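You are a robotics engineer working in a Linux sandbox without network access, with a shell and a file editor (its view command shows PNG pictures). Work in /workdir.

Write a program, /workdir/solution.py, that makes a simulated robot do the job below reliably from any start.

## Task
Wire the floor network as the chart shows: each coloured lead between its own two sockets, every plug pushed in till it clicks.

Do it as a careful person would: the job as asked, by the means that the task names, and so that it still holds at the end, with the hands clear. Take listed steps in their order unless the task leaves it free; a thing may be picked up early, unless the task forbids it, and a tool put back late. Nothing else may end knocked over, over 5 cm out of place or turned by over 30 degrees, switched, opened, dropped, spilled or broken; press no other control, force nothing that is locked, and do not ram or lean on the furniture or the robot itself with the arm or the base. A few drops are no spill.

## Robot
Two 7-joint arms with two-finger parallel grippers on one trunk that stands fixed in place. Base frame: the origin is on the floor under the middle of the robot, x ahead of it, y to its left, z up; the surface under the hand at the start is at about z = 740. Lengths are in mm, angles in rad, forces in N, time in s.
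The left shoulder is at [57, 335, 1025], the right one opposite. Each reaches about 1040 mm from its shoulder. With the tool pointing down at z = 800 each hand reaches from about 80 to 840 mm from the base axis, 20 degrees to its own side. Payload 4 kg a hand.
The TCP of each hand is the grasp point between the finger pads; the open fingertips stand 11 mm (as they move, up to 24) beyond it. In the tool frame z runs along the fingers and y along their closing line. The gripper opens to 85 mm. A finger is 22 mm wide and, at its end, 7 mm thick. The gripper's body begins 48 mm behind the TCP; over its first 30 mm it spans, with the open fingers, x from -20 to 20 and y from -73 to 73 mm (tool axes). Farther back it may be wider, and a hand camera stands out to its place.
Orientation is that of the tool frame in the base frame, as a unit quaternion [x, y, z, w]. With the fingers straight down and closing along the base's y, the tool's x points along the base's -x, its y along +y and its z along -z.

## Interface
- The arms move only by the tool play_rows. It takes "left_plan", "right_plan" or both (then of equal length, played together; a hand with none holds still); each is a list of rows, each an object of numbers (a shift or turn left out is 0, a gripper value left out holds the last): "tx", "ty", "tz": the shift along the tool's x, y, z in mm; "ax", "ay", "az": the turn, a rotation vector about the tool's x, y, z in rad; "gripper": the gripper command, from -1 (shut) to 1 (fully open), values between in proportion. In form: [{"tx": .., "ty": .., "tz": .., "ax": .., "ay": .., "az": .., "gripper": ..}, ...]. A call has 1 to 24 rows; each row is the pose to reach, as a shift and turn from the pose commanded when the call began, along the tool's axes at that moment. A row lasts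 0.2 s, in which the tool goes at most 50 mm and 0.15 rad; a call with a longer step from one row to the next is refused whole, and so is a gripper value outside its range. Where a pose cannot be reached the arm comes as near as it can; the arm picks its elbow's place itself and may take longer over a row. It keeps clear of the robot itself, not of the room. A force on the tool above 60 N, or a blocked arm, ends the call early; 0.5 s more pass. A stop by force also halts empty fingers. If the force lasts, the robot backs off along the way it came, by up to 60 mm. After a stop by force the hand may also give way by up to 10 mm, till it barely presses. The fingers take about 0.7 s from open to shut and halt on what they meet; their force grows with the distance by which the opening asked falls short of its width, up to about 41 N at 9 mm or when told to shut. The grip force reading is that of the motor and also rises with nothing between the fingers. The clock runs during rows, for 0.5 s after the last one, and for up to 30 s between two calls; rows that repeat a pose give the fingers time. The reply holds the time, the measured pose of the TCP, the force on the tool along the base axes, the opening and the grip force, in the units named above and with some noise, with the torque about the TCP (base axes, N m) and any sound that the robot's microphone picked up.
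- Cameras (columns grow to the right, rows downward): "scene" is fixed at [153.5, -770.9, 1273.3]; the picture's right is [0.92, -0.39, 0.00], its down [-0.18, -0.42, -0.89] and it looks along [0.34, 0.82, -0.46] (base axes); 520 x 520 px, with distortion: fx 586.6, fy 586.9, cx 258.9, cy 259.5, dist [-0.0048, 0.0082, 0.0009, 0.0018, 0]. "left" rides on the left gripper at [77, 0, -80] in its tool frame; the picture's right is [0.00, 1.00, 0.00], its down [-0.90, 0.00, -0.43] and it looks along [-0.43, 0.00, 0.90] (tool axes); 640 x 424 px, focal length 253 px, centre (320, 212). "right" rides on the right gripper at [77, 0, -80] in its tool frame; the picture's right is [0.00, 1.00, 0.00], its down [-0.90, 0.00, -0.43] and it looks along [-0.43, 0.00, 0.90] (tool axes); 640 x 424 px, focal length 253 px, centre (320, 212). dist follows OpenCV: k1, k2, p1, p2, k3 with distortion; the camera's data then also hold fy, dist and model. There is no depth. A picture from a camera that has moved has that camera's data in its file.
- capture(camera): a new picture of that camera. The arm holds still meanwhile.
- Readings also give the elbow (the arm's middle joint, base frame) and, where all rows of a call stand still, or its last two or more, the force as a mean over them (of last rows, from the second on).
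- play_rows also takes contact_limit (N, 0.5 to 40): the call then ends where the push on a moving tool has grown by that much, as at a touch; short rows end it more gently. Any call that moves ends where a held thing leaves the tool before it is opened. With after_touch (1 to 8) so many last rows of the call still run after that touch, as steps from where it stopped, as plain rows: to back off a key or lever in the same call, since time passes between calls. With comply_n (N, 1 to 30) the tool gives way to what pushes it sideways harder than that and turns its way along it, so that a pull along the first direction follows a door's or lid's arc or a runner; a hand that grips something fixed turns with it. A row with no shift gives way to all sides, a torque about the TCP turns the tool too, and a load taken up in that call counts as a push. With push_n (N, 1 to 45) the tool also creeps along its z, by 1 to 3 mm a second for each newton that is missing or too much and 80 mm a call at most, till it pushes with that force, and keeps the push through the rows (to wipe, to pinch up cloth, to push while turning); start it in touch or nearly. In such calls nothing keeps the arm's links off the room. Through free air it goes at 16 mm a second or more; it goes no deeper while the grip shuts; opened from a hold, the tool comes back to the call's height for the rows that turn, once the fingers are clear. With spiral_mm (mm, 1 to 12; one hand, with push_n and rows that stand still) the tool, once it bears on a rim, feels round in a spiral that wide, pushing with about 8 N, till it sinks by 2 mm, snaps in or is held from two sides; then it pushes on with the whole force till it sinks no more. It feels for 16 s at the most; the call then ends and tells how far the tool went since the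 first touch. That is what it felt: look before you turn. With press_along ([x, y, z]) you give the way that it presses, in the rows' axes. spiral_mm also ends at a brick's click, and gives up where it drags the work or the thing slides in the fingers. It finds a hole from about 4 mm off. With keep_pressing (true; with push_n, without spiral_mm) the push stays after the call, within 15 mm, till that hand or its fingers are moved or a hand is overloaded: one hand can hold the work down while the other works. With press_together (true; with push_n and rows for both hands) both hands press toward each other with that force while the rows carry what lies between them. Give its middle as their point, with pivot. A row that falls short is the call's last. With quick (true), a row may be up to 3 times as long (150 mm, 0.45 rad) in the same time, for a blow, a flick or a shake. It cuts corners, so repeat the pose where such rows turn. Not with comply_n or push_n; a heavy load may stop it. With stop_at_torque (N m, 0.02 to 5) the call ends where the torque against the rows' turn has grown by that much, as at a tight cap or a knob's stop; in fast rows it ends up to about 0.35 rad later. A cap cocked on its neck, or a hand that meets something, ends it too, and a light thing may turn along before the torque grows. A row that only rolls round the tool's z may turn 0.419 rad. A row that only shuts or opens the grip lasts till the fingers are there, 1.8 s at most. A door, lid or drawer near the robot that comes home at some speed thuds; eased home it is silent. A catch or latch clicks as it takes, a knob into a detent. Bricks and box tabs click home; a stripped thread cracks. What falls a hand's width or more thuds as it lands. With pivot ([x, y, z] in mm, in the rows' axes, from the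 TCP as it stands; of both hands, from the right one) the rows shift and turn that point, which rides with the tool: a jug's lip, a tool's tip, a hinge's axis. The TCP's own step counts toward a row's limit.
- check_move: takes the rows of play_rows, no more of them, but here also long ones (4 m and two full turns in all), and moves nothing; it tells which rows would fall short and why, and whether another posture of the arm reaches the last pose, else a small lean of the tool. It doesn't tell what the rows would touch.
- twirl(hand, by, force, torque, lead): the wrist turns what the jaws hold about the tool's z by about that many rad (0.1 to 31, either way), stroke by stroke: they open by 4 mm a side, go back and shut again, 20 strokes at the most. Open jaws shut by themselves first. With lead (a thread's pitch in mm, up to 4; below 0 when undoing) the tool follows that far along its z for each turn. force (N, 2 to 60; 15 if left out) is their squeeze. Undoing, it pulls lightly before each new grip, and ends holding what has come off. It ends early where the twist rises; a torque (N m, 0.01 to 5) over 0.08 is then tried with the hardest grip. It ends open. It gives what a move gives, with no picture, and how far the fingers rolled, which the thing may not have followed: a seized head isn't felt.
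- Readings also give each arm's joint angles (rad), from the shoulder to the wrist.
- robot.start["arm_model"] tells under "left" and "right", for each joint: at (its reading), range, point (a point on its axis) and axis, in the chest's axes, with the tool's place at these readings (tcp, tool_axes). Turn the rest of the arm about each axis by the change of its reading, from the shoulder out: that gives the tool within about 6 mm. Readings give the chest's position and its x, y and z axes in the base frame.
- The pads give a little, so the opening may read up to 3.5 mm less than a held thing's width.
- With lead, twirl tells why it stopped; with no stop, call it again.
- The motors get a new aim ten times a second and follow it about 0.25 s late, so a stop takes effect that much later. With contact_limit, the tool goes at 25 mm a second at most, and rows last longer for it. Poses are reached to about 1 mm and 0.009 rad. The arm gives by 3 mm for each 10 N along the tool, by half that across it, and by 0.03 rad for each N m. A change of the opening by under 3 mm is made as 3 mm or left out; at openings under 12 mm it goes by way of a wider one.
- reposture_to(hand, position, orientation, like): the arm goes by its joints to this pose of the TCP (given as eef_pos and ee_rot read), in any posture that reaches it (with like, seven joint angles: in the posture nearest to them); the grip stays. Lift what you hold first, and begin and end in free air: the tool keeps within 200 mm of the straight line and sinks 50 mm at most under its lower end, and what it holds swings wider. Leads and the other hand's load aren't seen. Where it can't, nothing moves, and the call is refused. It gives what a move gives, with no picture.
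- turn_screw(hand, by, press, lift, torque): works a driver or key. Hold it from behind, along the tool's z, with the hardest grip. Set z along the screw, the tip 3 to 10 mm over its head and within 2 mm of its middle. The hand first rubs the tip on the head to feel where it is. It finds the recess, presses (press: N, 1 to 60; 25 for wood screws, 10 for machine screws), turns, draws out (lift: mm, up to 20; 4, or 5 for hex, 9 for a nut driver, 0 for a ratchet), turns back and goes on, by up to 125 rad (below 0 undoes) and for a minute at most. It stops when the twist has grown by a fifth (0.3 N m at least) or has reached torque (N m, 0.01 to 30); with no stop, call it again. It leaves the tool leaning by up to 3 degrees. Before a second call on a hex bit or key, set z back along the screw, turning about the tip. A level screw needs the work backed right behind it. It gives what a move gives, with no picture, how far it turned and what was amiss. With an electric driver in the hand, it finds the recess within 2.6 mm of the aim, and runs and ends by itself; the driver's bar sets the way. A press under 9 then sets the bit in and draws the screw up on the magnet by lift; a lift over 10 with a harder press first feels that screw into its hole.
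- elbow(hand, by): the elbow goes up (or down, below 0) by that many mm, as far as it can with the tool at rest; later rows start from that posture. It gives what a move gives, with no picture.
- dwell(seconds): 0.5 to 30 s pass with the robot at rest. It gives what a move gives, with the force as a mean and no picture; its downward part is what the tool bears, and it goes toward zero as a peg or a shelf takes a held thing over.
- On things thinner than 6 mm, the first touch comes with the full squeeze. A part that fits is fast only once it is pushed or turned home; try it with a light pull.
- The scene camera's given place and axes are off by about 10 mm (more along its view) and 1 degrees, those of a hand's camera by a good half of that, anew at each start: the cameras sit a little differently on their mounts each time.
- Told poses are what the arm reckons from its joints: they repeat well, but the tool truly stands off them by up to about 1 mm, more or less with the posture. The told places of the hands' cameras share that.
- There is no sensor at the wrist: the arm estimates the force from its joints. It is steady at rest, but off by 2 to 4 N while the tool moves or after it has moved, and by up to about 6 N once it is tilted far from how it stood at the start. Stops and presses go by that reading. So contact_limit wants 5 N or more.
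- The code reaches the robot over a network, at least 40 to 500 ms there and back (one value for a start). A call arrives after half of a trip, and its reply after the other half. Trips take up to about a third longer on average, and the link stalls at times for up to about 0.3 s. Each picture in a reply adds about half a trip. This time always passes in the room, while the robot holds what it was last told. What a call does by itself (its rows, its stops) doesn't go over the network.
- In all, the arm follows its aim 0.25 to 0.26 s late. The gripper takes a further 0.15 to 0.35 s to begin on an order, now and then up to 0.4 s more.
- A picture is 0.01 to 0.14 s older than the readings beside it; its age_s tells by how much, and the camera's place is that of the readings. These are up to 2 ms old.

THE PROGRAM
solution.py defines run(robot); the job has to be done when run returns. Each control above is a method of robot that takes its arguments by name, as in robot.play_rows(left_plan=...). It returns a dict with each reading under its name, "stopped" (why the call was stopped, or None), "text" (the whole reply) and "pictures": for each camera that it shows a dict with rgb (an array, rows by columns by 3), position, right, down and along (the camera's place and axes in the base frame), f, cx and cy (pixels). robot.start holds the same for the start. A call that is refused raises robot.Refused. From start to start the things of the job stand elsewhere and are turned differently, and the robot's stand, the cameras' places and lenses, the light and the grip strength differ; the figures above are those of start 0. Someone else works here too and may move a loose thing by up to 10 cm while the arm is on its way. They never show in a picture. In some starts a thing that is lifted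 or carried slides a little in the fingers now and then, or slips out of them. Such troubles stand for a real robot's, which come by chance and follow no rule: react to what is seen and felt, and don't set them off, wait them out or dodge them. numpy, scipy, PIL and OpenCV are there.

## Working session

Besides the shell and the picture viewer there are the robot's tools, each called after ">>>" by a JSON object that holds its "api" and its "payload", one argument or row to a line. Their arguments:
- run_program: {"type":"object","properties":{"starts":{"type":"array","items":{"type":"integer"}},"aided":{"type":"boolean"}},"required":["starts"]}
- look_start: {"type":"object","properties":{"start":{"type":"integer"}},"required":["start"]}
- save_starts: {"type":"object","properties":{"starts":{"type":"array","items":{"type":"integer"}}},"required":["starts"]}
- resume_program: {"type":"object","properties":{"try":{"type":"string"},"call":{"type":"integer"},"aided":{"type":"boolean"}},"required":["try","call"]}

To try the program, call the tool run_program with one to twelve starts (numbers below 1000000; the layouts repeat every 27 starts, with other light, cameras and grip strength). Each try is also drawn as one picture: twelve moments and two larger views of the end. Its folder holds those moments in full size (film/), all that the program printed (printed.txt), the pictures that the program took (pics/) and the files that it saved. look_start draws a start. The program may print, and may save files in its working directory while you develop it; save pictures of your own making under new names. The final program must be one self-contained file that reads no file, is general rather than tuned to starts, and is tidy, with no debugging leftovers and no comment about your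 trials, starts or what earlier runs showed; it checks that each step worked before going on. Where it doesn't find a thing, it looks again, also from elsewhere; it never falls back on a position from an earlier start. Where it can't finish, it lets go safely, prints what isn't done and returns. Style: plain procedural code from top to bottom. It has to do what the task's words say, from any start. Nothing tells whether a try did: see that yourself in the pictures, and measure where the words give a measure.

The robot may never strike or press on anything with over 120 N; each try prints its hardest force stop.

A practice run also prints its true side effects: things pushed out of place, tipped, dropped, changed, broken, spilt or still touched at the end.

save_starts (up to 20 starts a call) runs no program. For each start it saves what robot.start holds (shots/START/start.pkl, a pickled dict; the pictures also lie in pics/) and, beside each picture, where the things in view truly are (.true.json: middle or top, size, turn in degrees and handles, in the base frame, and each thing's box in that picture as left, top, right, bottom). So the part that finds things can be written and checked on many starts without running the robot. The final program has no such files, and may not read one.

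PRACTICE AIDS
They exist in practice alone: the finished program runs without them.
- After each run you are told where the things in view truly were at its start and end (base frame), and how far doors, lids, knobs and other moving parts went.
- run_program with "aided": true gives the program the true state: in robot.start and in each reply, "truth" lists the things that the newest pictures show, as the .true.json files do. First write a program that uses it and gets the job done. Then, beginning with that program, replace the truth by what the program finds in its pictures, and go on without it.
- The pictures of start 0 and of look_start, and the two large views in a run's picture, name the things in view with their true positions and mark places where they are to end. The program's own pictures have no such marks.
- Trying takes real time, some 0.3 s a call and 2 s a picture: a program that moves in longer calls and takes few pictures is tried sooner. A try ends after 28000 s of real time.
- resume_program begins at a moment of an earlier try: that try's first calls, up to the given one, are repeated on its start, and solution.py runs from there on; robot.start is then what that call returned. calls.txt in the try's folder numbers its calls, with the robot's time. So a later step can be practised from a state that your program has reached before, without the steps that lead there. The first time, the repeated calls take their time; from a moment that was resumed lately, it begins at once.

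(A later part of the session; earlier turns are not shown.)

```bash
cd /workdir && cat src/c_plugs.py src/d_motion.py
```

```text
# ---------------------------------------------------------------- colours

# Each lead's tint against the table top, as log(red / green) and log(blue / green).
TINTS = {'red': (1.0, 0.08), 'green': (-0.51, -0.36), 'blue': (-0.29, 0.68), 'yellow': (0.26, -0.98)}


def corners(low, high):
    return np.array(list(itertools.product(*zip(low, high))), float)


def backdrop(view, board):
    """Where the picture shows the table top, where the plank, and where anything but the gripper and the chart."""
    rows, columns = view['rgb'].shape[:2]
    pixels = np.stack(np.meshgrid(np.arange(columns), np.arange(rows)), -1)
    eye = on_board(board, view['p'])
    rays = np.dstack([(pixels - view['c']) / view['f'], np.ones((rows, columns))]) @ view['R'].T
    rays = (on_board(board, view['p'] + rays) - eye).astype(np.float32) + 1e-9

    def distance_to(low, high):
        a, b = (low - eye).astype(np.float32) / rays, (high - eye).astype(np.float32) / rays
        enter, leave = np.minimum(a, b).max(-1), np.maximum(a, b).min(-1)
        return np.where((enter <= leave) & (leave > 0), enter, np.inf)

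    table, boxes, plank, behind = (distance_to(*block) for block in (TABLE, BOXES, PLANK, BEHIND))
    free = free_pixels(view) > 0
    return (free & (table < np.minimum(boxes, plank)), free & (plank < np.minimum(table, boxes)),
            free & (np.min([table, boxes, plank], 0) <= behind))


def add_colours(view, board):
    """Give the view a map from 0 to 1 for each lead's colour, and where it is valid. Pale noses count as white."""
    table, plank, open_view = backdrop(view, board)
    rgb = view['rgb']
    usual = np.median(rgb[table] if table.sum() > 500 else rgb.reshape(-1, 3), 0).astype(np.float32)
    logs = np.log(cv2.GaussianBlur(rgb.astype(np.float32), (0, 0), 0.6) + 6)
    against = logs - np.log(usual + 6)
    tint = view['tint'] = against[..., [0, 2]] - against[..., 1:2]
    strength = np.linalg.norm(tint, axis=-1)
    least = np.where(table, 0.2, 0.4).astype(np.float32)
    for colour, pure in TINTS.items():
        share = tint @ np.float32(pure) / np.float32(np.dot(pure, pure))
        agrees = share * np.float32(np.linalg.norm(pure)) / (strength + 1e-6)
        view[colour] = np.clip((share - least) / 0.45, 0, 1) * np.clip((agrees - 0.72 - 0.4 * least) / 0.08, 0, 1)
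    bare = (table & (strength < 0.3)).astype(np.float32)[..., None]
    nearby = cv2.blur(rgb * bare + 1e-3 * usual, (31, 31)) / (cv2.blur(bare, (31, 31))[..., None] + 1e-3)
    ground = cv2.medianBlur(np.where(bare > 0, rgb, nearby).astype(np.uint8), 61).astype(np.float32)
    level, ground = logs @ np.float32([1, -1, 1]), np.log(ground + 6) @ np.float32([1, -1, 1])
    pale = (level - ground) / np.clip(2 * (np.log(261) - ground), 0.45, 1)  # glare leaves less room for contrast
    view['white'] = np.clip((pale - 0.15) / 0.25, 0, 1) * np.clip((0.45 - strength) / 0.1, 0, 1)
    view['valid'] = {**{colour: open_view for colour in TINTS}, 'white': table | plank}
    return view


# ---------------------------------------------------------------- plugs

def ring(x, radius):
    turn = np.arange(8) * np.pi / 4
    return np.c_[np.full(8, x), radius * np.cos(turn), radius * np.sin(turn)]


BOOT = np.vstack([corners(-half, half) for half in np.array([12.2, 6.2, 5.7]) + 0.8 * np.eye(3)])
BOOT_TOP = corners((-12.3, -6.4, 6.0), (12.6, 6.4, 6.1))
NOSE = corners((13, -5.8, -4), (NOSE_TIP, 5.8, 4))
NOSE_TOP = corners((13, -5.4, 3.9), (22, 5.4, 4))
CONE = np.vstack([ring(-13, 4.6), ring(-23, 3.3)])
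CABLE = np.vstack([ring(-23, 3.3), ring(-45, 9)])
SURROUND = np.vstack([corners((-17, -11, -9), (NOSE_TIP + 4, 11, 9)), ring(-26, 7)])


def seated_plug(board, name):
    return dict(at=board_place(board, SOCKETS[name], 16, SOCKET_HEIGHT), yaw=board[3], tilt=0.0, roll=0.0)


def lying_flat(board, plug):
    return {**plug, 'at': np.r_[plug['at'][:2], table_height(board) + AXIS_HEIGHT], 'tilt': 0.0, 'roll': 0.0}


def plug_axes(plug):
    return Rot.from_euler('ZYX', [plug['yaw'], -plug['tilt'], plug['roll']]).as_matrix()


def silhouette(view, points, pixels, blur):
    """How far each pixel is covered by the convex body with these corners, from 0 to 1."""
    shown = project(view, points)
    hull = shown[cv2.convexHull(shown.astype(np.float32), returnPoints=False)[:, 0]]
    edges = np.roll(hull, -1, 0) - hull
    inward = edges[:, ::-1] * [-1, 1] / (np.linalg.norm(edges, axis=1, keepdims=True) + 1e-9)
    depth = (pixels @ inward.T - (hull * inward).sum(1)).min(1)
    return 0.5 + 0.5 * np.tanh(depth / blur)


def plug_pixels(view, plug, margin):
    """The pixels round a plug that no other lead, box or finger hides."""
    mask = np.zeros(view['white'].shape, np.uint8)
    shown = project(view, plug['at'] + margin * SURROUND @ plug_axes(plug).T)
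    cv2.fillConvexPoly(mask, cv2.convexHull(np.clip(shown, -2000, 2000).round().astype(np.int32)), 1)
    others = sum(view[colour] for colour in TINTS if colour != plug['colour']) > 0.3
    hidden = cv2.dilate(others.astype(np.uint8), np.ones((3, 3))) > 0
    return np.argwhere((mask > 0) & view['valid'][plug['colour']] & ~hidden)[:, ::-1]


def fit_plug(views, board, plug, firmness=1.0):
    """Move the plug's model until its outline fits the colour maps of all views. Adds how well it fits.

    The firmness says how much the plug is held level and at its given height.
    """
    def posed(x):
        return {**plug, 'at': x[:3], 'yaw': x[3], 'tilt': x[4], 'roll': x[5]}

    def compare(x, shots, blur):
        """For each pixel: how much colour it must show, how much it may show, and how much it does."""
        axes, bounds = plug_axes(posed(x)), []
        for view, pixels, own, pale in shots:
            def cover(*parts):
                return np.max([silhouette(view, x[:3] + part @ axes.T, pixels, blur) for part in parts], 0)

            if plug['colour'] == 'white':
                bounds.append((cover(BOOT_TOP, NOSE_TOP), cover(BOOT, NOSE, CONE, CABLE), own))
            else:
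                body = cover(BOOT, CONE)
                bounds.append((body, np.maximum(body, cover(CABLE)), own))
                bounds.append(0.4 * np.array([cover(NOSE_TOP) * (1 - body), cover(NOSE), pale]))
        return np.concatenate(bounds, axis=1)

    def misfit(x, shots, blur):
        must, may, seen = compare(x, shots, blur)
        return np.r_[np.clip(seen, must, may) - seen, firmness * np.array([(x[2] - height) / 4, x[4] / 0.12, x[5] / 0.2])]

    x, height = np.r_[plug['at'], plug['yaw'], plug['tilt'], plug['roll']], plug['at'][2]
    low, high = x + np.multiply.outer([-1, 1], [15, 15, 12, 0.6, 0.8, 0.8])
    low[2] = min(table_height(board) + AXIS_HEIGHT - 2, height - 1)
    for blur, margin in ((3.0, 1.35), (1.0, 1.0)):
        shots = []
        for view in views:
            pixels = plug_pixels(view, posed(x), margin)
            maps = [cv2.GaussianBlur(view[name], (0, 0), 0.7 * blur) for name in (plug['colour'], 'white')]
            shots.append((view, pixels, *(image[pixels[:, 1], pixels[:, 0]] for image in maps)))
        x = least_squares(misfit, x, args=(shots, blur), bounds=(low, high), x_scale=[1, 1, 1, 0.05, 0.05, 0.1],
                          max_nfev=15, ftol=1e-3).x
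    must, may, seen = compare(x, shots, 1.0)
    return {**posed(x), 'fit': 1 - (np.abs(np.clip(seen, must, may) - seen).sum() + 5) / (must.sum() + 5)}


def settle_plug(views, board, plug):
    """The plug fitted to the views, and as lying flat on the table if they allow that."""
    free = fit_plug(views, board, plug)
    if free['at'][2] > table_height(board) + AXIS_HEIGHT + 6:
        return free
    flat = fit_plug(views, board, lying_flat(board, free), 100.0)
    flat['dbg'] = (round(float(free['fit']), 2), round(float(flat['fit']), 2), round(free['at'][2] - flat['at'][2], 1), round(free['tilt'], 2), round(free['roll'], 2))  #DEV
    return flat if flat['fit'] > free['fit'] - 0.06 else free


def gold_shown(views, plug, quarters):
    """How much more golden the end of the nose is than its root, on the face so many quarter turns from the top."""
    axes = plug_axes({**plug, 'roll': plug['roll'] + quarters * np.pi / 2})
    strip = np.array([[(x, y, 5.8 if quarters % 2 else 4.0) for y in (-2.5, 0, 2.5)] for x in (18, 19, 23, 24, 25, 26)])
    total, weight = 0.0, 0.05
    for view in views:
        sight = view['p'] - plug['at']
        facing = max(0.0, axes[:, 2] @ sight / np.linalg.norm(sight) - 0.15)
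        columns, rows = np.moveaxis(project(view, plug['at'] + strip @ axes.T), -1, 0)
        gold = map_coordinates(view['tint'] @ [1, -1], [rows, columns], order=1).mean(1)
        total += facing * (gold[2:].max() - gold[:2].mean())
        weight += facing
    return total / weight


# ---------------------------------------------------------------- a map of the leads

CELL = 1.5
LEVELS = np.arange(3.0, 90, 4.5)


def hull(views, board, corner, colour, veiled):
    """Where all views agree on a colour, by level, distance before the row and place along it.

    A view has no say where one of the veiled colours is in its way.
    """
    steps, shape = (-CELL * heading(board[3]), CELL * heading(board[3] - np.pi / 2)), (290, 440)
    images = [np.dstack([view[colour], view[colour] + sum(view[other] for other in veiled), view['valid'][colour]])
              for view in views]
    layers = []
    for level in LEVELS:
        flats = [resample(view, board_place(board, *corner, level), *steps, shape, image.astype(np.float32))[0]
                 for view, image in zip(views, images)]
        shown, possible, seen = np.moveaxis(flats, -1, 0)
        seen = seen > 0.99
        layers.append(np.minimum(np.where(seen, possible, 1).min(0), (shown * seen).max(0)) * (seen.sum(0) >= 2))
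    return np.array(layers)


def thickness(layers):
    """The share of a disc as wide as a plug that is filled, round each cell."""
    disc = cv2.getStructuringElement(cv2.MORPH_ELLIPSE, (9, 9)).astype(np.float32)
    return np.array([cv2.filter2D(layer, -1, disc / disc.sum()) for layer in layers])


def map_leads(views, board, middle, colour, seated):
    """Maps of one lead without its seated plug, and of what the others put in a finger's way: lying flat, or higher."""
    for view, name in itertools.product(views, set(CHART[colour]) & set(seated)):
        columns, rows = plug_pixels(view, {**seated_plug(board, name), 'colour': colour}, 1.0).T
        view['valid'][colour] = view['valid'][colour].copy()
        view['valid'][colour][rows, columns] = False
    corner = np.array([middle - 330.0, -90.0])
    others = np.max([hull(views, board, corner, other, []) for other in CHART if other != colour], 0)
    plugs = cv2.dilate((thickness(others[1:3]).max(0) > 0.75).astype(np.float32), np.ones((7, 7)))
    return dict(views=views, board=board, corner=corner, colour=colour,
                own=hull(views, board, corner, colour, [other for other in TINTS if other != colour]),
                flat=others[0], high=np.maximum(plugs, np.clip(2 * others[LEVELS > 22].max(0) - 1, 0, 1)))


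def read_map(scan, flat, points):
    """The values of a flat map below these points."""
    columns, rows = np.moveaxis((on_board(scan['board'], points)[..., :2] - scan['corner']) / CELL, -1, 0)
    return map_coordinates(flat, [rows, columns], order=1)


def trace_cable(scan, at, yaw):
    """Points 5 mm apart on the curve that best follows the cable back from a plug, and its colour at each."""
    flat = cv2.GaussianBlur(scan['own'][LEVELS < on_board(scan['board'], at)[2] + 12].max(0), (0, 0), 1.0)
    paths, yaws, scores = (at - 20 * heading(yaw))[None, None], np.array([yaw]), np.zeros(1)
    turns = np.linspace(-0.24, 0.24, 7)
    for _ in range(28):
        yaws = np.add.outer(yaws, turns).ravel()
        paths = np.repeat(paths, len(turns), 0)
        ends = paths[:, -1] - 5 * np.c_[np.cos(yaws), np.sin(yaws), 0 * yaws]
        scores = np.add.outer(scores, -3 * turns ** 2).ravel() + read_map(scan, flat, ends)
        best = np.argsort(-scores)[:60]
        paths, yaws, scores = np.concatenate([paths, ends[:, None]], 1)[best], yaws[best], scores[best]
    return paths[0], read_map(scan, flat, paths[0])


def has_cable(scan, at, yaw):
    """From 0 to 1, how surely a cable leaves a plug with this heading at its back."""
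    return min(1.0, trace_cable(scan, at, yaw)[1][2:11].mean() / 0.5)


def blob_axis(scan, flat, at):
    """The direction in which a plug's blob is longest; which end is its nose remains open."""
    yaws = np.radians(np.arange(0, 180, 5))
    ways = np.c_[np.cos(yaws), np.sin(yaws), 0 * yaws]
    length = read_map(scan, flat, at + np.multiply.outer(np.r_[-22:-7, 8:23], ways)).mean(0)
    return yaws[(length - 0.5 * np.roll(length, len(yaws) // 2)).argmax()]


def find_plugs(scan):
    """The loose plugs of the scan's lead, the likeliest first."""
    board, colour = scan['board'], scan['colour']
    thick = thickness(scan['own']) - 0.001 * LEVELS[:, None, None]
    rows, columns = np.indices(thick.shape[1:])
    plugs = []
    for _ in range(12):
        level, row, column = np.unravel_index(thick.argmax(), thick.shape)
        peak = thick[level, row, column]
        if peak < (0.72 if any(plug['score'] > 0.8 for plug in plugs) else 0.5):
            break
        near = np.hypot(rows - row, columns - column) < 20 / CELL
        centre = np.average(np.argwhere(near), 0, np.maximum(thick[level][near] - 0.8 * peak, 0))
        thick[:, near] = 0
        along, before = scan['corner'] + CELL * centre[::-1]
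        at = board_place(board, along, before, max(AXIS_HEIGHT, LEVELS[level] - (6 if colour == 'white' else 2)))
        for yaw in blob_axis(scan, scan['own'][level], at) + np.array([0, np.pi]):
            if has_cable(scan, at, yaw) > 0.4:
                guess = at - 4 * heading(yaw) * (colour == 'white')
                plug = settle_plug(scan['views'], board, dict(colour=colour, at=guess, yaw=yaw, tilt=0.0, roll=0.0))
                plugs.append({**plug, 'score': plug['fit'] * has_cable(scan, plug['at'], plug['yaw'])})
    plugs.sort(key=lambda plug: -plug['score'])
    return [plug for i, plug in enumerate(plugs)
            if plug['score'] > 0.5 and all(np.linalg.norm(plug['at'] - other['at']) > 25 for other in plugs[:i])]


def patch(at, yaw, lengthwise, crosswise):
    """The points of a level grid round a place."""
    return at + np.array([x * heading(yaw) + y * heading(yaw + np.pi / 2) for x in lengthwise for y in crosswise])


def crowding(scan, kind, at, yaw):
    """How many square mm of the fingers' room on both sides of a plug the other leads take up."""
    room = patch(at, yaw, np.arange(-22, 15, 2), np.r_[-20:-7:2, 8:21:2])
    return 4 * read_map(scan, scan[kind], room).sum()


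def lead_at_socket(views, board, colour, name):
    """From 0 to 1, how well the views show a lead coming out of a socket."""
    shown = []
    for before in (38, 44, 50, 56):
        places = np.array([board_place(board, SOCKETS[name] + beside, before, height)
                           for beside in np.arange(-8, 9, 2) for height in np.arange(34, 47, 2)])
        agreed = np.ones(len(places))
        for view in views:
            image = np.where(view['valid'][colour], view[colour], 1.0)
            agreed = np.minimum(agreed, map_coordinates(image, project(view, places).T[::-1], order=1, cval=1.0))
        shown.append(agreed.max())
    return np.mean(shown)

# ---------------------------------------------------------------- the arms

def arm_geometry(start, hand):
    model = start['arm_model'][hand]
    point = np.array(model['point'])
    joints = [point[1], point[3], point[5], np.array(model['tcp'])]
    return dict(side=SIDE[hand], shoulder=np.array([*point[0][:2], point[1][2]]) + start['chest position'],
                links=np.linalg.norm(np.diff(joints, axis=0), axis=1), limit=np.array(model['range'])[:, 1])


def joint_angles(arm, poses, swivel, flipped):
    """The joints for each pose, with the elbow swung outward by swivel and the wrist bent one way or the other."""
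    place, axes = np.array([p for p, _ in poses], float), np.array([R for _, R in poses])
    upper, fore, tool = arm['links']
    reach = place - tool * axes[:, :, 2] - arm['shoulder']
    span = np.linalg.norm(reach, axis=1, keepdims=True)
    ahead = reach / span
    bend = np.arccos(np.clip((span[:, 0] ** 2 - upper ** 2 - fore ** 2) / (2 * upper * fore), -1, 1))
    lift = np.arccos(np.clip((upper ** 2 + span ** 2 - fore ** 2) / (2 * upper * span), -1, 1))
    above = UP - ahead[:, 2:] * ahead
    above /= np.linalg.norm(above, axis=1, keepdims=True)
    side = arm['side']
    outward = np.cos(swivel) * above + np.sin(swivel) * side * np.cross(above, ahead)
    along, hinge = np.cos(lift) * ahead + np.sin(lift) * outward, np.cross(outward, ahead)
    shoulder = Rot.from_matrix(np.stack([np.cross(hinge, along), hinge, along], -1))
    forearm = shoulder * Rot.from_rotvec(np.outer(bend, [0, 1, 0]))
    wrist = (forearm.inv() * Rot.from_matrix(axes * [-1, -1, 1])).as_euler('ZYZ')
    if flipped:
        wrist = wrist * [1, -1, 1] + [np.pi, 0, np.pi]
    return wrap(np.c_[shoulder.as_euler('ZYZ'), bend, wrist] * [-side, 1, side, 1, side, 1, side])


def joint_room(arm, path):
    """How far a path of joint angles stays from the joints' ends and from a straight elbow or wrist."""
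    path = np.unwrap(path, axis=0)
    return min((arm['limit'] - np.abs(path)).min(), path[:, 3].min() - 0.15, np.abs(path[:, 5]).min() - 0.1)


def pose_of(job, hand):
    now = job['now']
    return np.array(now[hand + '_eef_pos'], float), Rot.from_quat(now[hand + '_ee_rot']).as_matrix()


def in_steps(poses, shift, turn):
    """The poses after the first, with more between them so that no step is longer than shift and turn."""
    steps = []
    for (p, R), (goal, goal_rot) in zip(poses, poses[1:]):
        rotation = Rot.from_matrix(R.T @ goal_rot).as_rotvec()
        count = int(max(np.linalg.norm(goal - p) / shift, np.linalg.norm(rotation) / turn)) + 1
        for part in np.arange(1, count + 1) / count:
            steps.append((p + part * (goal - p), R @ Rot.from_rotvec(part * rotation).as_matrix()))
    return steps


def as_rows(start, poses):
    p, R = start
    moves = [np.r_[R.T @ (goal - p), Rot.from_matrix(R.T @ goal_rot).as_rotvec()] for goal, goal_rot in poses]
    return [dict(zip(('tx', 'ty', 'tz', 'ax', 'ay', 'az'), map(float, row))) for row in moves]


def note_reply(job, reply):
    """Keep a reply's readings and add its sounds to those heard so far."""
    job['now'] = reply
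    job['heard'] += re.findall('snap|pop', str(reply.get('heard')))
    return reply


def play(job, hand, rows, **options):
    note_reply(job, job['robot'].play_rows(**{hand + '_plan': rows}, **options))
    log(job, 'play', hand, len(rows), options)  #DEV
    return job['now']


def move(job, hand, poses, shift=45.0, **options):
    """Go through the poses on straight lines; True if the hand arrived."""
    steps = in_steps([pose_of(job, hand)] + poses, shift, 0.13)
    for first in range(0, len(steps), 23):
        part = steps[first:first + 23]
        rows = as_rows(pose_of(job, hand), part)
        if play(job, hand, rows + rows[-1:], **options)['stopped']:
            return False
        lag = np.linalg.norm(pose_of(job, hand)[0] - part[-1][0])
        if 2.5 < lag < 30:
            rows = as_rows(pose_of(job, hand), in_steps([pose_of(job, hand), part[-1]], shift, 0.13)[:23])
            play(job, hand, rows + rows[-1:], **options)
        if np.linalg.norm(pose_of(job, hand)[0] - part[-1][0]) > 4:
            return False
    return True


def in_reach(job, hand, poses):
    start = pose_of(job, hand)
    reply = job['robot'].check_move(**{hand + '_plan': as_rows(start, poses)})
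    if 'fall short' in reply['text']: note(job, 'check', reply['text'])  #DEV
    return 'fall short' not in reply['text']


def set_jaws(job, hand, opening):
    """Open or shut the fingers and give the width that they reached."""
    for _ in range(3):
        if not play(job, hand, [dict(gripper=2 * opening / 85 - 1)] * 3)['stopped']:
            break
    return job['now'][hand + '_width']


def reposture(job, hand, pose, swivel, flipped):
    like = joint_angles(job['arm'][hand], [pose], swivel, flipped)[0]
    try:
        note_reply(job, job['robot'].reposture_to(hand=hand, position=pose[0].tolist(), like=like.tolist(),
                                                  orientation=Rot.from_matrix(pose[1]).as_quat().tolist()))
    except job['robot'].Refused:
        note(job, 'reposture refused', hand, pose[0], like)  #DEV
        return False
    log(job, 'reposture', hand, swivel, flipped)  #DEV
    return not job['now']['stopped']


def look(job, hand):
    reply = job['robot'].capture(camera=hand)
    keep(job, hand, reply)  #DEV
    return add_colours(make_view(reply['pictures'][hand], job['mount'][hand]), job['board'][hand])


def look_from(job, hand, poses):
    """A view from each pose; the hand stands at the first."""
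    views = [look(job, hand)]
    for pose in poses[1:]:
        move(job, hand, [pose])
        views.append(look(job, hand))
    return views


def station(hand):
    """A pose in free air, well before the board, at which the arm may change its posture."""
    return np.array([410.0, 250.0 * SIDE[hand], 950.0]), tool_rot(0.0, 0.3)


def rise(job, hand):
    """Straight up out of the reach of the boxes and leads."""
    p, R = pose_of(job, hand)
    return p[2] > 890 or move(job, hand, [(np.array([p[0], p[1], 900.0]), R)])


def park(job, hand):
    """Take a hand out of the other's way, keeping its posture."""
    rise(job, hand)
    p, R = pose_of(job, hand)
    move(job, hand, [(np.array([430.0, 590.0 * SIDE[hand], 990.0]), R)])
```

```bash
cd /workdir && cat src/e_plan.py src/f_push.py
```

```text
# ---------------------------------------------------------------- planning a grasp

def hand_outline(opening):
    """Points on the gripper, its camera and the wrist, in the tool's frame."""
    back = np.r_[0:110:6, 110:340:15]
    knots = [0, 38, 48, 70, 90, 110, 150, 340]
    wide = np.interp(back, knots, [opening / 2 + 7, opening / 2 + 13, opening / 2 + 33, 56 + opening / 4, 68, 68, 48, 48])
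    deep = np.interp(back, knots, [11, 11, 18, 20, 20, 40, 48, 48])
    body = [np.c_[x * deep, y * wide, FINGER_TIP - back] for x in (-1, 1) for y in (-1, 0, 1)]
    camera = list(itertools.product((58, 98), (-23, 23), (-70, -105)))
    return np.vstack(body + [camera])


def clearance(job, hand, pose, opening):
    """How far the hand stays from the boxes, their plank, the things behind them and the seated plugs."""
    p, R = pose
    points = on_board(job['board'][hand], p + hand_outline(opening) @ R.T)
    seated = [((SOCKETS[name] - 7, 0, 35), (SOCKETS[name] + 7, 50, 49)) for name in job['seated']]
    blocks = np.array([BOXES, PLANK, BEHIND] + seated)
    return min(np.maximum(low - points, points - high).max(1).min() for low, high in blocks)


def grasp_pose(plug, pitch):
    """The fingers astride the boot, their lowest corner just above its underside, or above a cable that flanks it."""
    lean = pitch + plug['tilt']
    R = tool_rot(plug['yaw'], lean)
    tips = plug['at'] + ((5.5 if plug.get('flanked') else 1.5) + 11 * abs(np.sin(lean)) - AXIS_HEIGHT) * UP
    return tips - FINGER_TIP * R[:, 2], R


def held_tip(plug, pose):
    """The plug's tip in the tool's frame, once the fingers have shut on it in this pose."""
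    p, R = pose
    return R.T @ (plug['at'] + NOSE_TIP * plug_axes(plug)[:, 0] - p) * [1, 0, 1]


def look_poses(job, hand, grasp):
    """Poses from which the camera sees a plug: from each side that has room, and last on the way down to it."""
    p, R = grasp
    hover = p - 75 * R[:, 2]
    sides = [(hover + aside * R[:, 1] + 35 * UP, R) for aside in (-90, 90)]
    return [pose for pose in sides if clearance(job, hand, pose, GRASP_OPENING) > 5] + [(hover, R)]


def holding(grip, tip, yaw, roll=0.0):
    """The pose that puts the held plug level, with its tip at a place, with this heading and rolled about it."""
    R = tool_rot(yaw, grip['pitch'], roll)
    return tip - R @ grip['held'], R


def socket_route(name):
    """A route lists where a plug's tip is carried: along the row, before it, height, turn from the sockets, roll."""
    return [(SOCKETS[name], STAND_OFF, height, 0.0, 0.0) for height in (CARRY_HEIGHT, SOCKET_HEIGHT)]


def carry_poses(job, grasp, grip):
    """From the grasp back along the fingers, up to the height of the route, and along it."""
    board = job['board'][grip['hand']]
    onward = [holding(grip, board_place(board, *place), board[3] + turn, roll) for *place, turn, roll in grip['route']]
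    p, R = grasp
    clear = p - 30 * R[:, 2]
    return [(clear, R), (np.r_[clear[:2], max(clear[2], onward[0][0][2])], R)] + onward


def is_flipped(job, hand):
    return job['now'][hand + '_joint angles'][5] < 0


def postures(job, hand, poses):
    """The ways to bend an arm that take it through the poses, each with a cost."""
    poses = in_steps([station(hand), *poses], 80.0, 0.3)
    crossing = max(0.0, *(-SIDE[hand] * p[1] for p, _ in poses))
    ways = []
    for flipped, swivel in itertools.product((False, True), np.arange(-0.1, 1.2, 0.2)):
        room = joint_room(job['arm'][hand], joint_angles(job['arm'][hand], poses, swivel, flipped))
        cost = (4 * max(0.0, 0.4 - room) + 0.3 * abs(swivel - 0.5) + crossing / 400
                + 0.25 * (hand != job['hand']) + 0.15 * (flipped != is_flipped(job, hand)))
        if room > 0.05:
            ways.append(dict(hand=hand, swivel=swivel, flipped=flipped, cost=cost))
    return ways


def cheapest(ways):
    return min(ways, key=lambda way: way['cost'], default=None)


def plan_grasp(job, plug, route):
    """The best way to take the plug along a route: which hand, how it leans and how its arm is bent; or None."""
    plans = []
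    for hand, pitch in itertools.product(SIDE, (0.15, 0.25, 0.35, 0.5, 0.65)):
        grasp = grasp_pose(plug, pitch)
        carry = carry_poses(job, grasp, dict(hand=hand, pitch=pitch, route=route, held=held_tip(plug, grasp)))
        if min(clearance(job, hand, pose, GRASP_OPENING) for pose in (grasp, carry[-1])) < 3:
            continue
        p, R = carry[-1]
        beyond = (p + 40 * R @ [-np.cos(pitch), 0, np.sin(pitch)], R)
        for way in postures(job, hand, [*look_poses(job, hand, grasp), grasp, *carry, beyond]):
            liked = 0.1 if plug.get('flanked') else 0.3
            plans.append({**way, 'pitch': pitch, 'route': route, 'cost': way['cost'] + 2 * abs(pitch - liked)})
    return cheapest(plans)


def free_shifts(job, scan, plug, lengths):
    """The shifts that leave a plug well on the table and its lead slack, the shortest and least crowded first."""
    board = scan['board']
    fixed = [socket_place(board, SOCKETS[name]) for name in CHART[plug['colour']] if name in job['seated']]
    options = []
    for length, turn in itertools.product(lengths, np.arange(12) * np.pi / 6):
        shift = length * heading(plug['yaw'] + turn)
        goal = plug['at'] + shift
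        along, before, _ = on_board(board, goal)
        taut = any(np.linalg.norm(goal - end) > max(420, np.linalg.norm(plug['at'] - end)) for end in fixed)
        if -530 < along < 570 and 30 < before < 255 and not taut:
            crowd = [crowding(scan, 'high', at, plug['yaw']) / 40 + crowding(scan, 'flat', at, plug['yaw']) / 200
                     for at in plug['at'] + np.outer([0.4, 0.7, 1, 1.15], shift)]
            options.append((np.dot(crowd, [0.2, 0.4, 1, 0.4]) + length / 100 + 0.5 * (np.cos(turn) > 0.6), shift))
    return [shift for _, shift in sorted(options, key=lambda option: option[0])]


def plan_slide(job, scan, plug, route):
    """How to slide a plug to where it can be taken: the arm's way, the pose on its cable and the shift; or None."""
    board = scan['board']
    cable, shown = trace_cable(scan, plug['at'], plug['yaw'])
    spots = []
    for i, offset in itertools.product(range(4, len(cable), 2), (-7, 0, 7)):
        spot = np.r_[cable[i, :2], table_height(board) + 5] - offset * heading(board[3])
        under = patch(spot, board[3], np.arange(-14, 15, 2), np.arange(-10, 11, 2))
        covered = 4 * read_map(scan, scan['flat'] + 3 * scan['high'], under).sum()
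        if shown[i] > 0.4 and on_board(board, spot)[1] < 280:
            spots.append((covered / 100 + i / 20 + abs(offset) / 50, spot))
    R = tool_rot(board[3])
    for shift in free_shifts(job, scan, plug, (40, 65, 95, 130)):
        swing = shift @ heading(plug['yaw'] + np.pi / 2) / 180
        outcomes = [{**plug, 'at': plug['at'] + part * shift, 'yaw': plug['yaw'] + turn}
                    for part, turn in ((0.7, 0.0), (1.0, swing))]
        if not all(plan_grasp(job, lying_flat(board, moved), route) for moved in outcomes):
            continue
        for _, spot in sorted(spots, key=lambda option: option[0]):
            poses = [(spot + part * shift + FINGER_TIP * UP, R) for part in (0.0, 0.5, 1.0)]
            ways = [way for hand in SIDE if min(clearance(job, hand, pose, 0.0) for pose in poses) > 2
                    for way in postures(job, hand, poses)]
            if ways:
                return cheapest(ways), poses[0], shift
    return None


def plan_roll(job, scan, plug, way_round):
    """How to lay a plug down rolled so far that it settles on its next face; or None."""
    board = scan['board']
    for shift in free_shifts(job, scan, plug, (20, 60, 110)):
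        for turn in wrap(plug['yaw'] - board[3]) * np.array([1.0, 0.6, 0.3]):
            along, before, _ = on_board(board, plug['at'] + shift + NOSE_TIP * heading(board[3] + turn))
            route = [(along, before, height, turn, part * ROLL * way_round) for height, part in ((50, 0), (50, 1), (26, 1))]
            plan = 90 < before < 230 and plan_grasp(job, plug, route)
            if plan:
                return plan
    return None


def travel(job, way, pose):
    """Bring a hand to a pose with its arm bent the given way, and with the other hand out of its way."""
    hand, swivel, flipped = way['hand'], way['swivel'], way['flipped']
    wanted = joint_angles(job['arm'][hand], [pose], swivel, flipped)[0]
    if job['hand'] != hand:
        park(job, job['hand'])
        job['hand'] = hand
    for direct in (True, False):
        rise(job, hand)
        if direct and (is_flipped(job, hand) != flipped or not in_reach(job, hand, [pose])):
            continue
        if not direct:
            move(job, hand, [(station(hand)[0], pose_of(job, hand)[1])])
            if not reposture(job, hand, station(hand), swivel, flipped):
                return False
        if move(job, hand, [pose]):
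            off = np.abs(wanted - job['now'][hand + '_joint angles']).max()
            note(job, 'posture off', round(off, 2))  #DEV
            if off < 0.35 or (off < 1.2 and reposture(job, hand, pose, swivel, flipped)):
                return True
    return False


# ---------------------------------------------------------------- pushing a plug home

def tip_offset(job, grip, name):
    """Where the held plug's tip is: beside, before and above the middle of the socket's mouth."""
    p, R = pose_of(job, grip['hand'])
    return on_board(job['board'][grip['hand']], p + R @ grip['held']) - [SOCKETS[name], 0, SOCKET_HEIGHT]


def at_socket(job, grip, name, gap, aim=(0.0, 0.0)):
    """The pose that puts the held plug's tip a gap before the socket's mouth, beside and above its middle by aim."""
    board = job['board'][grip['hand']]
    return holding(grip, board_place(board, SOCKETS[name] + aim[0], gap, SOCKET_HEIGHT + aim[1]), board[3])


def press(job, grip, force, roll=0.0, pitch=0.0, **options):
    """Push the held plug toward the sockets with a force, rolling and tipping it about its tip meanwhile."""
    hand = grip['hand']
    inward = pose_of(job, hand)[1].T @ heading(job['board'][hand][3])
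    turn = roll * inward + [0.0, pitch, 0.0]
    rows = [dict(zip(('ax', 'ay', 'az'), map(float, part * turn))) for part in np.minimum(np.arange(1, 9) / 5, 1)]
    if turn.any():
        options['pivot'] = grip['held'].tolist()
    play(job, hand, rows, push_n=force, press_along=inward.tolist(), **options)


def draw_back(job, hand, distance):
    p, R = pose_of(job, hand)
    goal = (p - distance * heading(job['board'][hand][3]), R)
    play(job, hand, as_rows((p, R), in_steps([(p, R), goal], 3.0, 0.13) + [goal]))


def clicked(job):
    return job['heard'][-1:] == ['snap']


def enter(job, grip, name):
    """Bring the plug's nose into the mouth, feeling round for it if it meets the rim. True if it is in."""
    hand = grip['hand']
    for spiral in (0, 4, 8):
        if not move(job, hand, [at_socket(job, grip, name, 3.0)], shift=6):
            return False
        if spiral:
            press(job, grip, 8, spiral_mm=spiral)
        else:
            press(job, grip, 12)
        beside, gap, above = tip_offset(job, grip, name)
        push_note(job, grip, name, 'enter %d' % spiral)  #DEV
        if clicked(job) or gap < (-2.0 if spiral else -3.5):
            if spiral and not clicked(job):
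                move(job, hand, [at_socket(job, grip, name, gap, (beside, above))], shift=2)
            return True
        draw_back(job, hand, 11)
    return False


def push_home(job, grip, name):
    """Push the held plug into its socket, rocking it if it binds. True once it has clicked."""
    if not enter(job, grip, name):
        return False
    turned = np.zeros(2)
    for turn in np.array([(0, 0), (0, 0.15), (0, -0.15), (0.12, 0), (-0.12, 0)]):
        for force in (26, 42):
            if clicked(job) or not is_holding(job, grip['hand']):
                break
            if force < 40 or tip_offset(job, grip, name)[1] < -6:
                press(job, grip, force, *(turn - turned))
                push_note(job, grip, name, 'press %d %s' % (force, turn))  #DEV
                turned = turn
    press(job, grip, 3)
    push_note(job, grip, name, 'eased')  #DEV
    return clicked(job)


def is_holding(job, hand):
    return job['now'][hand + '_width'] > 10


def let_go(job, hand):
    """Open the fingers a little and draw them straight back."""
    set_jaws(job, hand, GRASP_OPENING)
    p, R = pose_of(job, hand)
    move(job, hand, [(p - 45 * R[:, 2], R)])
```

```bash
cd /workdir && cat src/g_work.py src/z_dev.py; cat dev/ed.py dev/odd.sh dev/lg.sh dev/build.sh
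```

```text
# ---------------------------------------------------------------- finding the sockets and the plugs

# Poses of the left hand, mirrored for the right one: x, y, z, yaw, pitch, roll.
SURVEY = [(450, 220, 890, -0.5, 0.3, 0.0), (450, 220, 880, 0.1, 0.5, 0.0), (470, 200, 880, 0.5, 0.0, 0.3),
          (480, 230, 890, 1.4, 0.1, 0.0), (440, 230, 990, 0.2, 0.1, 0.0)]
# Poses round the middle of a scan: along the row, before it, height, pitch.
SCAN = [(-70, 180, 190, 0.05), (70, 180, 190, 0.05), (70, 90, 190, 0.0), (-70, 90, 190, 0.0)]


def move_both(job, goals):
    steps = {hand: in_steps([pose_of(job, hand), goal], 45.0, 0.13) for hand, goal in goals.items()}
    count = max(map(len, steps.values())) + 1
    plans = {hand + '_plan': as_rows(pose_of(job, hand), (path + path[-1:] * count)[:count])
             for hand, path in steps.items()}
    note_reply(job, job['robot'].play_rows(**plans))


def survey(job, shift):
    """Look over the table with both hands, to learn how their cameras sit and where the sockets are. True if sure."""
    pictures = {hand: [] for hand in SIDE}
    job['tag'] = 'survey'  #DEV
    for x, y, z, yaw, pitch, roll in SURVEY:
        move_both(job, {hand: (np.array([x, side * y, z]) + shift, tool_rot(side * yaw, pitch, side * roll))
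                        for hand, side in SIDE.items()})
        for hand in SIDE:
            pictures[hand].append(job['robot'].capture(camera=hand)['pictures'][hand])
            keep(job, hand, dict(pictures={hand: pictures[hand][-1]}))  #DEV
    views, tops = {}, []
    for hand, side in SIDE.items():
        job['mount'][hand], top, misfit = calibrate(pictures[hand], np.array([500, 200 * side]) + shift[:2])
        note(job, 'calibrated', hand, job['mount'][hand], top, misfit)  #DEV
        if misfit > 0.6:
            return False
        tops.append(top)
        views[hand] = [make_view(picture, job['mount'][hand]) for picture in pictures[hand]]
    every = views['left'] + views['right']
    board, count = fine_board(every, rough_board(every, np.mean(tops)), 10.0)
    job['board'] = {hand: fine_board(views[hand], board, 1.0)[0] for hand in SIDE}
    job['top'] = np.mean(tops)  #DEV
    note(job, 'board', board, count, tops, job['board']['left'], job['board']['right'])  #DEV
    return count >= 15


def scan_views(job, middle):
    """Views of the table round a place along the row, and the board as that hand reckons it; or None."""
    ways = []
    for hand, board in job['board'].items():
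        poses = [(board_place(board, middle + along, before, height), tool_rot(board[3], pitch))
                 for along, before, height, pitch in SCAN]
        ways += [{**way, 'poses': poses} for way in postures(job, hand, poses)]
    for way in sorted(ways, key=lambda way: way['cost'])[:3]:
        if travel(job, way, way['poses'][0]):
            set_jaws(job, way['hand'], 0.0)
            return look_from(job, way['hand'], way['poses']), job['board'][way['hand']]
    return None


def locate(job, colour, side, expected):
    """Find a lead's loose plug, the one on the given side if both are loose. Gives the scan and the plug, or None."""
    both_loose = not any(name in job['seated'] for name in CHART[colour])
    first = np.clip(expected, -400, 430)
    others = sorted((-380, -130, 130, 380), key=lambda middle: abs(middle - first))
    second_best = None
    for middle in [first] + [middle for middle in others if abs(middle - first) > 60]:
        job['tag'] = ('scan', colour, middle)  #DEV
        seen = scan_views(job, middle)
        if seen is None:
            continue
        scan = map_leads(*seen, middle, colour, job['seated'])
        plugs = find_plugs(scan)
        scan_note(job, scan, plugs)  #DEV
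        outward = heading(scan['board'][3] + side * np.pi / 2)
        for plug in plugs:
            plug['flanked'] = crowding(scan, 'flat', plug['at'], plug['yaw']) > 40
            if plug['score'] > 0.7 and not (both_loose and heading(plug['yaw']) @ outward < -0.3):
                return scan, plug
            if second_best is None or plug['score'] > second_best[1]['score']:
                second_best = scan, plug
    return second_best


# ---------------------------------------------------------------- handling a lead

def slide_clear(job, scan, plug, route):
    """Press a fingertip on the cable behind a plug and slide it to where the plug can be taken. True if it slid."""
    plan = plan_slide(job, scan, plug, route)
    note(job, 'SLIDE', plan and (on_board(scan['board'], plan[1][0]).round().tolist(), on_board(scan['board'], plan[1][0] + plan[2]).round().tolist()))  #DEV
    if plan is None:
        return False
    way, (p, R), shift = plan
    hand = way['hand']
    if not travel(job, way, (p + 110 * UP, R)):
        return False
    set_jaws(job, hand, 0.0)
    move(job, hand, [(p + 50 * UP, R)])
    move(job, hand, [(p - 4 * UP, R)], shift=4, contact_limit=6)
    height = pose_of(job, hand)[0][2] - p[2]
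    note(job, 'touched at', height)  #DEV
    if height < 12:
        play(job, hand, [{}] * 3, push_n=4)
        start = pose_of(job, hand)
        steps = in_steps([start, (start[0] + shift, start[1])], 6.0, 0.13)
        play(job, hand, as_rows(start, steps + steps[-1:]), push_n=4)
    rise(job, hand)
    return height < 12


def pick_up(job, plug, plan):
    """Look at the plug from close by and shut the fingers on its boot. Gives the grip, or None."""
    hand, board = plan['hand'], job['board'][plan['hand']]
    poses = look_poses(job, hand, grasp_pose(plug, plan['pitch']))
    if not travel(job, plan, poses[0]):
        note(job, 'OUTCOME no way')  #DEV
        return None
    set_jaws(job, hand, GRASP_OPENING)
    job['tag'] = ('close', plug['colour'], plan, plug)  #DEV
    views = look_from(job, hand, poses)
    plug = settle_plug(views, board, plug)
    plug_note(job, 'close', plug)  #DEV
    p, R = grasp = grasp_pose(plug, plan['pitch'])
    grip = {**plan, 'held': held_tip(plug, grasp), 'gold': [gold_shown(views, plug, face) for face in (-1, 0, 1)]}
    if (plug['fit'] < 0.68 or clearance(job, hand, grasp, GRASP_OPENING) < 0
            or not in_reach(job, hand, [grasp] + carry_poses(job, grasp, grip))):
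        note(job, 'OUTCOME', plug['fit'], clearance(job, hand, grasp, GRASP_OPENING))  #DEV
        return None
    move(job, hand, [(p - 25 * R[:, 2], R)])
    move(job, hand, [grasp], shift=5, contact_limit=8)
    note(job, 'short by', np.linalg.norm(pose_of(job, hand)[0] - p), 'flanked', plug['flanked'], 'gold', np.round(grip['gold'], 2).tolist())  #DEV
    if np.linalg.norm(pose_of(job, hand)[0] - p) < 6.5 and 13.0 < set_jaws(job, hand, 0.0) < 15.5:
        grip.update(taken=pose_of(job, hand), held=held_tip(plug, pose_of(job, hand)))
        hand_note(job, 'grasped', grip, plug['colour'])  #DEV
        job['tag'] = ('held', plug['colour'], grip, plug); look(job, hand)  #DEV
        return grip
    note(job, 'BAD GRASP', job['now'][hand + '_width'])  #DEV
    job['tag'] = ('bad', plug['colour'], plan); look(job, hand)  #DEV
    let_go(job, hand)
    return None


def lay_down(job, hand, poses):
    """Carry the held plug through the poses, easing it onto the table at the last, and let go."""
    p, R = poses[-1]
    if move(job, hand, poses[:-1] + [(p + 15 * UP, R)], shift=25):
        move(job, hand, [(p + UP, R)], shift=4, contact_limit=8)
    let_go(job, hand)


def roll_needed(job, grip):
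    """Which way round the gripped plug has to roll to have its contacts on top; 0 if they are there."""
    left, top, right = grip['gold']
    if job['now'][grip['hand'] + '_width'] < 14.15:  # the boot is a little less high than wide
        return 1 if left > right else -1
    return 0


def roll_over(job, scan, plug, way_round):
    """Turn a plug that lies on the table onto its next face."""
    plan = plan_roll(job, scan, plug, way_round)
    note(job, 'ROLL', way_round, plan)  #DEV
    grip = plan and pick_up(job, plug, plan)
    if grip:
        poses = carry_poses(job, grip['taken'], grip)
        lay_down(job, grip['hand'], poses)
        rise(job, grip['hand'])
        move(job, grip['hand'], [(pose_of(job, grip['hand'])[0], poses[0][1])])


def take_plug(job, colour, side, expected, route):
    """Find a plug, free it or turn it over if it lies badly, and grip it for a route. Gives the grip, or None."""
    failures = 0
    for attempt in range(10):
        found = locate(job, colour, side, expected)
        if found is None:
            return None
        scan, plug = found
        expected = on_board(scan['board'], plug['at'])[0]
        plan = plan_grasp(job, plug, route)
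        crowded = crowding(scan, 'high', plug['at'], plug['yaw']) > 25
        note(job, '===', colour, side, on_board(scan['board'], plug['at']).round(), 'crowd', crowding(scan, 'high', plug['at'], plug['yaw']), crowding(scan, 'flat', plug['at'], plug['yaw']), plan and [round(float(v), 2) if isinstance(v, float) else v for k, v in plan.items() if k != 'route'])  #DEV
        if plan is None or failures or (crowded and attempt < 2):
            if slide_clear(job, scan, plug, route):
                failures = 0
                continue
        grip = plan and pick_up(job, plug, plan)
        if grip is None:
            failures += 1
            if failures == 3:
                return None
            continue
        way_round = roll_needed(job, grip)
        if way_round == 0:
            return grip
        let_go(job, grip['hand'])
        roll_over(job, scan, plug, way_round)
    return None


def draw_out(job, colour):
    """Pull a lead out to the right from under the others, and leave it bent so that its far plug stays clear of them."""
    route = [(620, 170, 60, -1.57, 0), (700, 170, 60, -1.57, 0), (570, 20, 60, 0, 0), (570, 20, AXIS_HEIGHT, 0, 0)]
    for _ in range(3):
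        grip = take_plug(job, colour, -1, 380, route)
        if grip is None:
            return
        hand, poses = grip['hand'], carry_poses(job, grip['taken'], grip)
        if move(job, hand, poses[:2], shift=25) and move(job, hand, poses[2:4], shift=20, contact_limit=12):
            lay_down(job, hand, poses[4:])
            return
        note(job, 'DRAW FAILED')  #DEV
        p, R = pose_of(job, hand)
        lay_down(job, hand, [(np.r_[p[:2], grip['taken'][0][2]], R)])


def plug_in(job, colour, name, side, expected):
    """Take one of a lead's plugs to a socket and push it home. True once it has clicked."""
    for _ in range(TRIES):
        grip = take_plug(job, colour, side, expected, socket_route(name))
        if grip is None:
            return False
        hand, poses = grip['hand'], carry_poses(job, grip['taken'], grip)
        arrived = move(job, hand, poses, shift=25) and is_holding(job, hand)
        job['tag'] = ('standoff', colour, name, grip); look(job, hand); hand_note(job, 'standoff', grip, colour)  #DEV
        job['shaken'] |= 'pop' in job['heard']
        job['heard'].clear()
        if arrived and push_home(job, grip, name):
            job['heard'].clear()
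            job['seated'].append(name)
            let_go(job, hand)
            return True
        note(job, 'NOT HOME', arrived)  #DEV
        job['tag'] = ('nosnap', colour, name, grip); look(job, hand)  #DEV
        if arrived:
            draw_back(job, hand, 30)
        if is_holding(job, hand):
            lay_down(job, hand, poses[2 if arrived else 1::-1] + [grip['taken']])
        else:
            let_go(job, hand)
        expected = on_board(job['board'][hand], pose_of(job, hand)[0])[0]
    return False


def press_again(job, name):
    """Grip a plug where it should sit in its socket and push it home once more. False if none is there."""
    ways = []
    for hand, board in job['board'].items():
        plug = seated_plug(board, name)
        grasp = grasp_pose(plug, 0.35)
        ways += [{**way, 'grasp': grasp, 'held': held_tip(plug, grasp)} for way in postures(job, hand, [grasp])]
    way = cheapest(ways)
    hand, (p, R) = way['hand'], way['grasp']
    if not travel(job, way, (p - 100 * R[:, 2], R)):
        return True
    set_jaws(job, hand, GRASP_OPENING)
    move(job, hand, [(p - 40 * R[:, 2], R)])
    blocked = not move(job, hand, [(p, R)], shift=5, contact_limit=8)
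    there = blocked or set_jaws(job, hand, 0.0) > 10
    if there and not blocked:
        press(job, way, 35)
        press(job, way, 3)
    note(job, 'PRESSED AGAIN', name, blocked, there)  #DEV
    let_go(job, hand)
    return there


def check_seats(job):
    """Strike from the seated plugs those that have come out; any that may have been loosened is pressed again."""
    doubtful = list(job['seated']) if job['shaken'] or 'pop' in job['heard'] else []
    job['tag'] = ('check',)  #DEV
    seen = scan_views(job, 0)
    if seen is not None and not doubtful:
        views, board = seen
        for colour, names in CHART.items():
            for name in set(names) & set(job['seated']):
                shown = lead_at_socket(views, board, colour, name)
                note(job, 'seat', name, shown)  #DEV
                if shown < 0.3:
                    doubtful.append(name)
    for name in doubtful:
        if not press_again(job, name):
            job['seated'].remove(name)
    job['shaken'] = False
    job['heard'].clear()


# ---------------------------------------------------------------- the job

def wire_all(job):
    """Plug in all that is still loose, in an order in which no finished lead covers a plug that is yet to be taken.

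    First come the left ends from the middle outward, then their right ends, and the lead at the far right last.
    """
    leads = {colour: sorted(names, key=SOCKETS.get) for colour, names in CHART.items()}
    last = max(leads, key=lambda colour: SOCKETS[leads[colour][0]])
    others = [colour for colour in leads if colour != last]
    steps = [(colour, 0, -230) for colour in sorted(others, key=lambda colour: -SOCKETS[leads[colour][0]])]
    steps += [(colour, 1, SOCKETS[leads[colour][0]] + 400) for colour in sorted(others, key=lambda colour: SOCKETS[leads[colour][1]])]
    for colour, end, expected in steps + [(last, 0, 150), (last, 1, 430)]:
        if leads[colour][end] in job['seated']:
            continue
        if (colour, end) == (last, 0) and leads[colour][1] not in job['seated']:
            draw_out(job, colour)
        plug_in(job, colour, leads[colour][end], 1 - 2 * end, expected)


def get_ready(job):
    """Shut the fingers, bring both arms into a known posture and survey the table. True if the sockets were found."""
    shut = [dict(gripper=-1.0)] * 3
    note_reply(job, job['robot'].play_rows(left_plan=shut, right_plan=shut))
    for hand in sorted(SIDE, key=lambda hand: SIDE[hand] * pose_of(job, hand)[0][1]):
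        reposture(job, hand, (np.array([420.0, 260.0 * SIDE[hand], 1020.0]), tool_rot(0.2 * SIDE[hand], 0.1)), 0.5, False)
    found = any(survey(job, np.array(shift)) for shift in ((0.0, 0, 0), (40, 30, 10), (-10, -40, 20)))
    park(job, 'right')
    return found


def run(robot):
    job = dict(robot=robot, now=robot.start, arm={hand: arm_geometry(robot.start, hand) for hand in SIDE},
               hand='left', mount={}, board={}, seated=[], heard=[], shaken=False)
    wanted = [name for names in CHART.values() for name in names]
    try:
        if get_ready(job):
            for _ in range(ROUNDS):
                wire_all(job)
                check_seats(job)
                if len(job['seated']) == len(wanted):
                    break
        else:
            print('The sockets were not found.')
    except robot.Refused as refusal:
        print('The robot refused a move:', refusal)
        let_go(job, job['hand'])
    park(job, job['hand'])
    missing = [name for name in wanted if name not in job['seated']]
    print('Not plugged in: ' + ', '.join(missing) if missing else 'All plugs have clicked home.')


import pickle, time
def note(job, *a):
    with open('log.txt', 'a') as f:
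        print(f"[{job['now']['time_s']:.0f}]", *[np.round(x, 1 if len(x) == 3 else 3).tolist() if isinstance(x, np.ndarray) else round(float(x), 2) if isinstance(x, (float, np.floating)) else x for x in a], file=f)
def log(job, what, hand, *a):
    r = job['now']
    if r.get('truth'): job['truth'] = r['truth']
    with open('moves.txt', 'a') as f:
        print(f"[{r['time_s']:.0f}]", what, hand, *[{k: v for k, v in x.items() if k not in ('press_along', 'pivot')} if isinstance(x, dict) else x for x in a], r[hand + '_eef_pos'], 'F', r[hand + '_force'], 'w', r[hand + '_width'], 'q', np.round(r[hand + '_joint angles'], 1).tolist(), r['stopped'], r.get('heard'), file=f)
    if r.get('heard'): note(job, 'HEARD', r['heard'])
    if r['stopped'] and 'sank' not in r['stopped'] and 'as was asked' not in r['stopped']: note(job, 'STOPPED', r['stopped'])
def keep(job, hand, reply):
    pic = {k: v for k, v in reply['pictures'][hand].items() if k != 'rgb'}
    job.setdefault('kept', []).append(dict(hand=hand, pic=pic, truth=reply.get('truth'), tag=job.get('tag'), reading={k: v for k, v in job['now'].items() if k.startswith(hand) or k == 'time_s'}, board=dict(job.get('board', {})), seated=list(job.get('seated', []))))
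    if reply.get('truth'): job['truth'] = reply['truth']
    pickle.dump(dict(kept=job['kept'], mount=job['mount'], top=job.get('top')), open('kept.pkl', 'wb'))
def true_plug(job, colour, at):
    ts = [t for t in job.get('truth') or [] if t['name'] == colour + ' plug']
    if not ts: return None
    t = min(ts, key=lambda t: np.linalg.norm(t['centre'] - at))
    p = dict(at=np.array(t['centre']) - [0, 0, 0.5], yaw=np.radians(t['yaw'] + 90), tilt=np.radians(t['tilt'] - 90), roll=0.0)
    p['at'] = p['at'] - 2 * plug_axes(p)[:, 0]
    return p
def plug_note(job, what, plug):
    t = true_plug(job, plug['colour'], plug['at']); b = job['board']['left']
    err = t and [*((plug['at'] - t['at']) @ plug_axes(t)).round(1).tolist(), round(np.degrees(wrap(plug['yaw'] - t['yaw']))), round(np.degrees(plug['tilt'] - t['tilt']))]
    note(job, what, plug['colour'], on_board(b, plug['at']).round(), round(np.degrees(wrap(plug['yaw'] - b[3]))), 'fit', plug['fit'], plug.get('score') if what == 'scan' else [float(x) for x in plug.get('dbg', [])], 'err', err)
def scan_note(job, scan, plugs):
    if not plugs: note(job, 'scan', scan['colour'], 'NONE', scan['corner'][0] + 330)
    for plug in plugs: plug_note(job, 'scan', plug)
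def hand_note(job, what, grip, colour):
    hand = grip['hand']; pose = pose_of(job, hand); t = true_plug(job, colour, pose[0])
    job['held_colour'] = colour
    note(job, what, 'w', job['now'][hand + '_width'], 'tip err', t and held_tip(t, pose) - grip['held'], 'tilt', t and round(np.degrees(t['tilt'])))
def push_note(job, grip, name, what):
    hand = grip['hand']
    note(job, what, tip_offset(job, grip, name), 'F', np.round(job['now'][hand + '_force']), 'w', job['now'][hand + '_width'])
TRIES, ROUNDS = 2, 1
def sub(path, old, new, count=1):
    p='/workdir/src/'+path; s=open(p).read()
    assert old in s, (path, old[:70])
    assert count != 1 or s.count(old) == 1, ('many', path, old[:70])
    open(p,'w').write(s.replace(old,new))
def swap(path, name, new):
    """replace a whole top-level function"""
    import re
    p='/workdir/src/'+path; s=open(p).read()
    m=re.search(r'^def '+name+r'\(.*?(?=\n\n\n|\n*\Z)', s, re.S|re.M); assert m, name
    open(p,'w').write(s[:m.start()]+new.strip('\n')+s[m.end():] if new.strip() else s[:m.start()]+s[m.end()+3:])
#!/bin/bash
# unusual events of a run
for d in /workdir/runs/$1_start*; do echo "## $(basename $d): $(cat $d/printed.txt | tail -1)"; grep -h "SLIDE\|OUTCOME\|BAD GRASP\|NOT HOME\|DRAW FAILED\|PRESSED AGAIN\|STOPPED\|NONE\|enter [48]\|pop\|thud\|refused\|ROLL" $d/log.txt | cut -c1-${2:-90} | tr '\n' '|'; echo; done
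#!/bin/bash
# log lines of a run within a time range
awk -v a=$2 -v b=$3 '{t=substr($1,2,length($1)-2)+0; if(t>=a&&t<=b) print}' /workdir/runs/$1/${4:-log}.txt | grep -v "posture off" | cut -c1-${5:-200}
#!/bin/bash
cd /workdir; cat src/[a-y]_*.py src/z_dev.py "$@" > solution.py; python -c "import ast;ast.parse(open('solution.py').read())"
```

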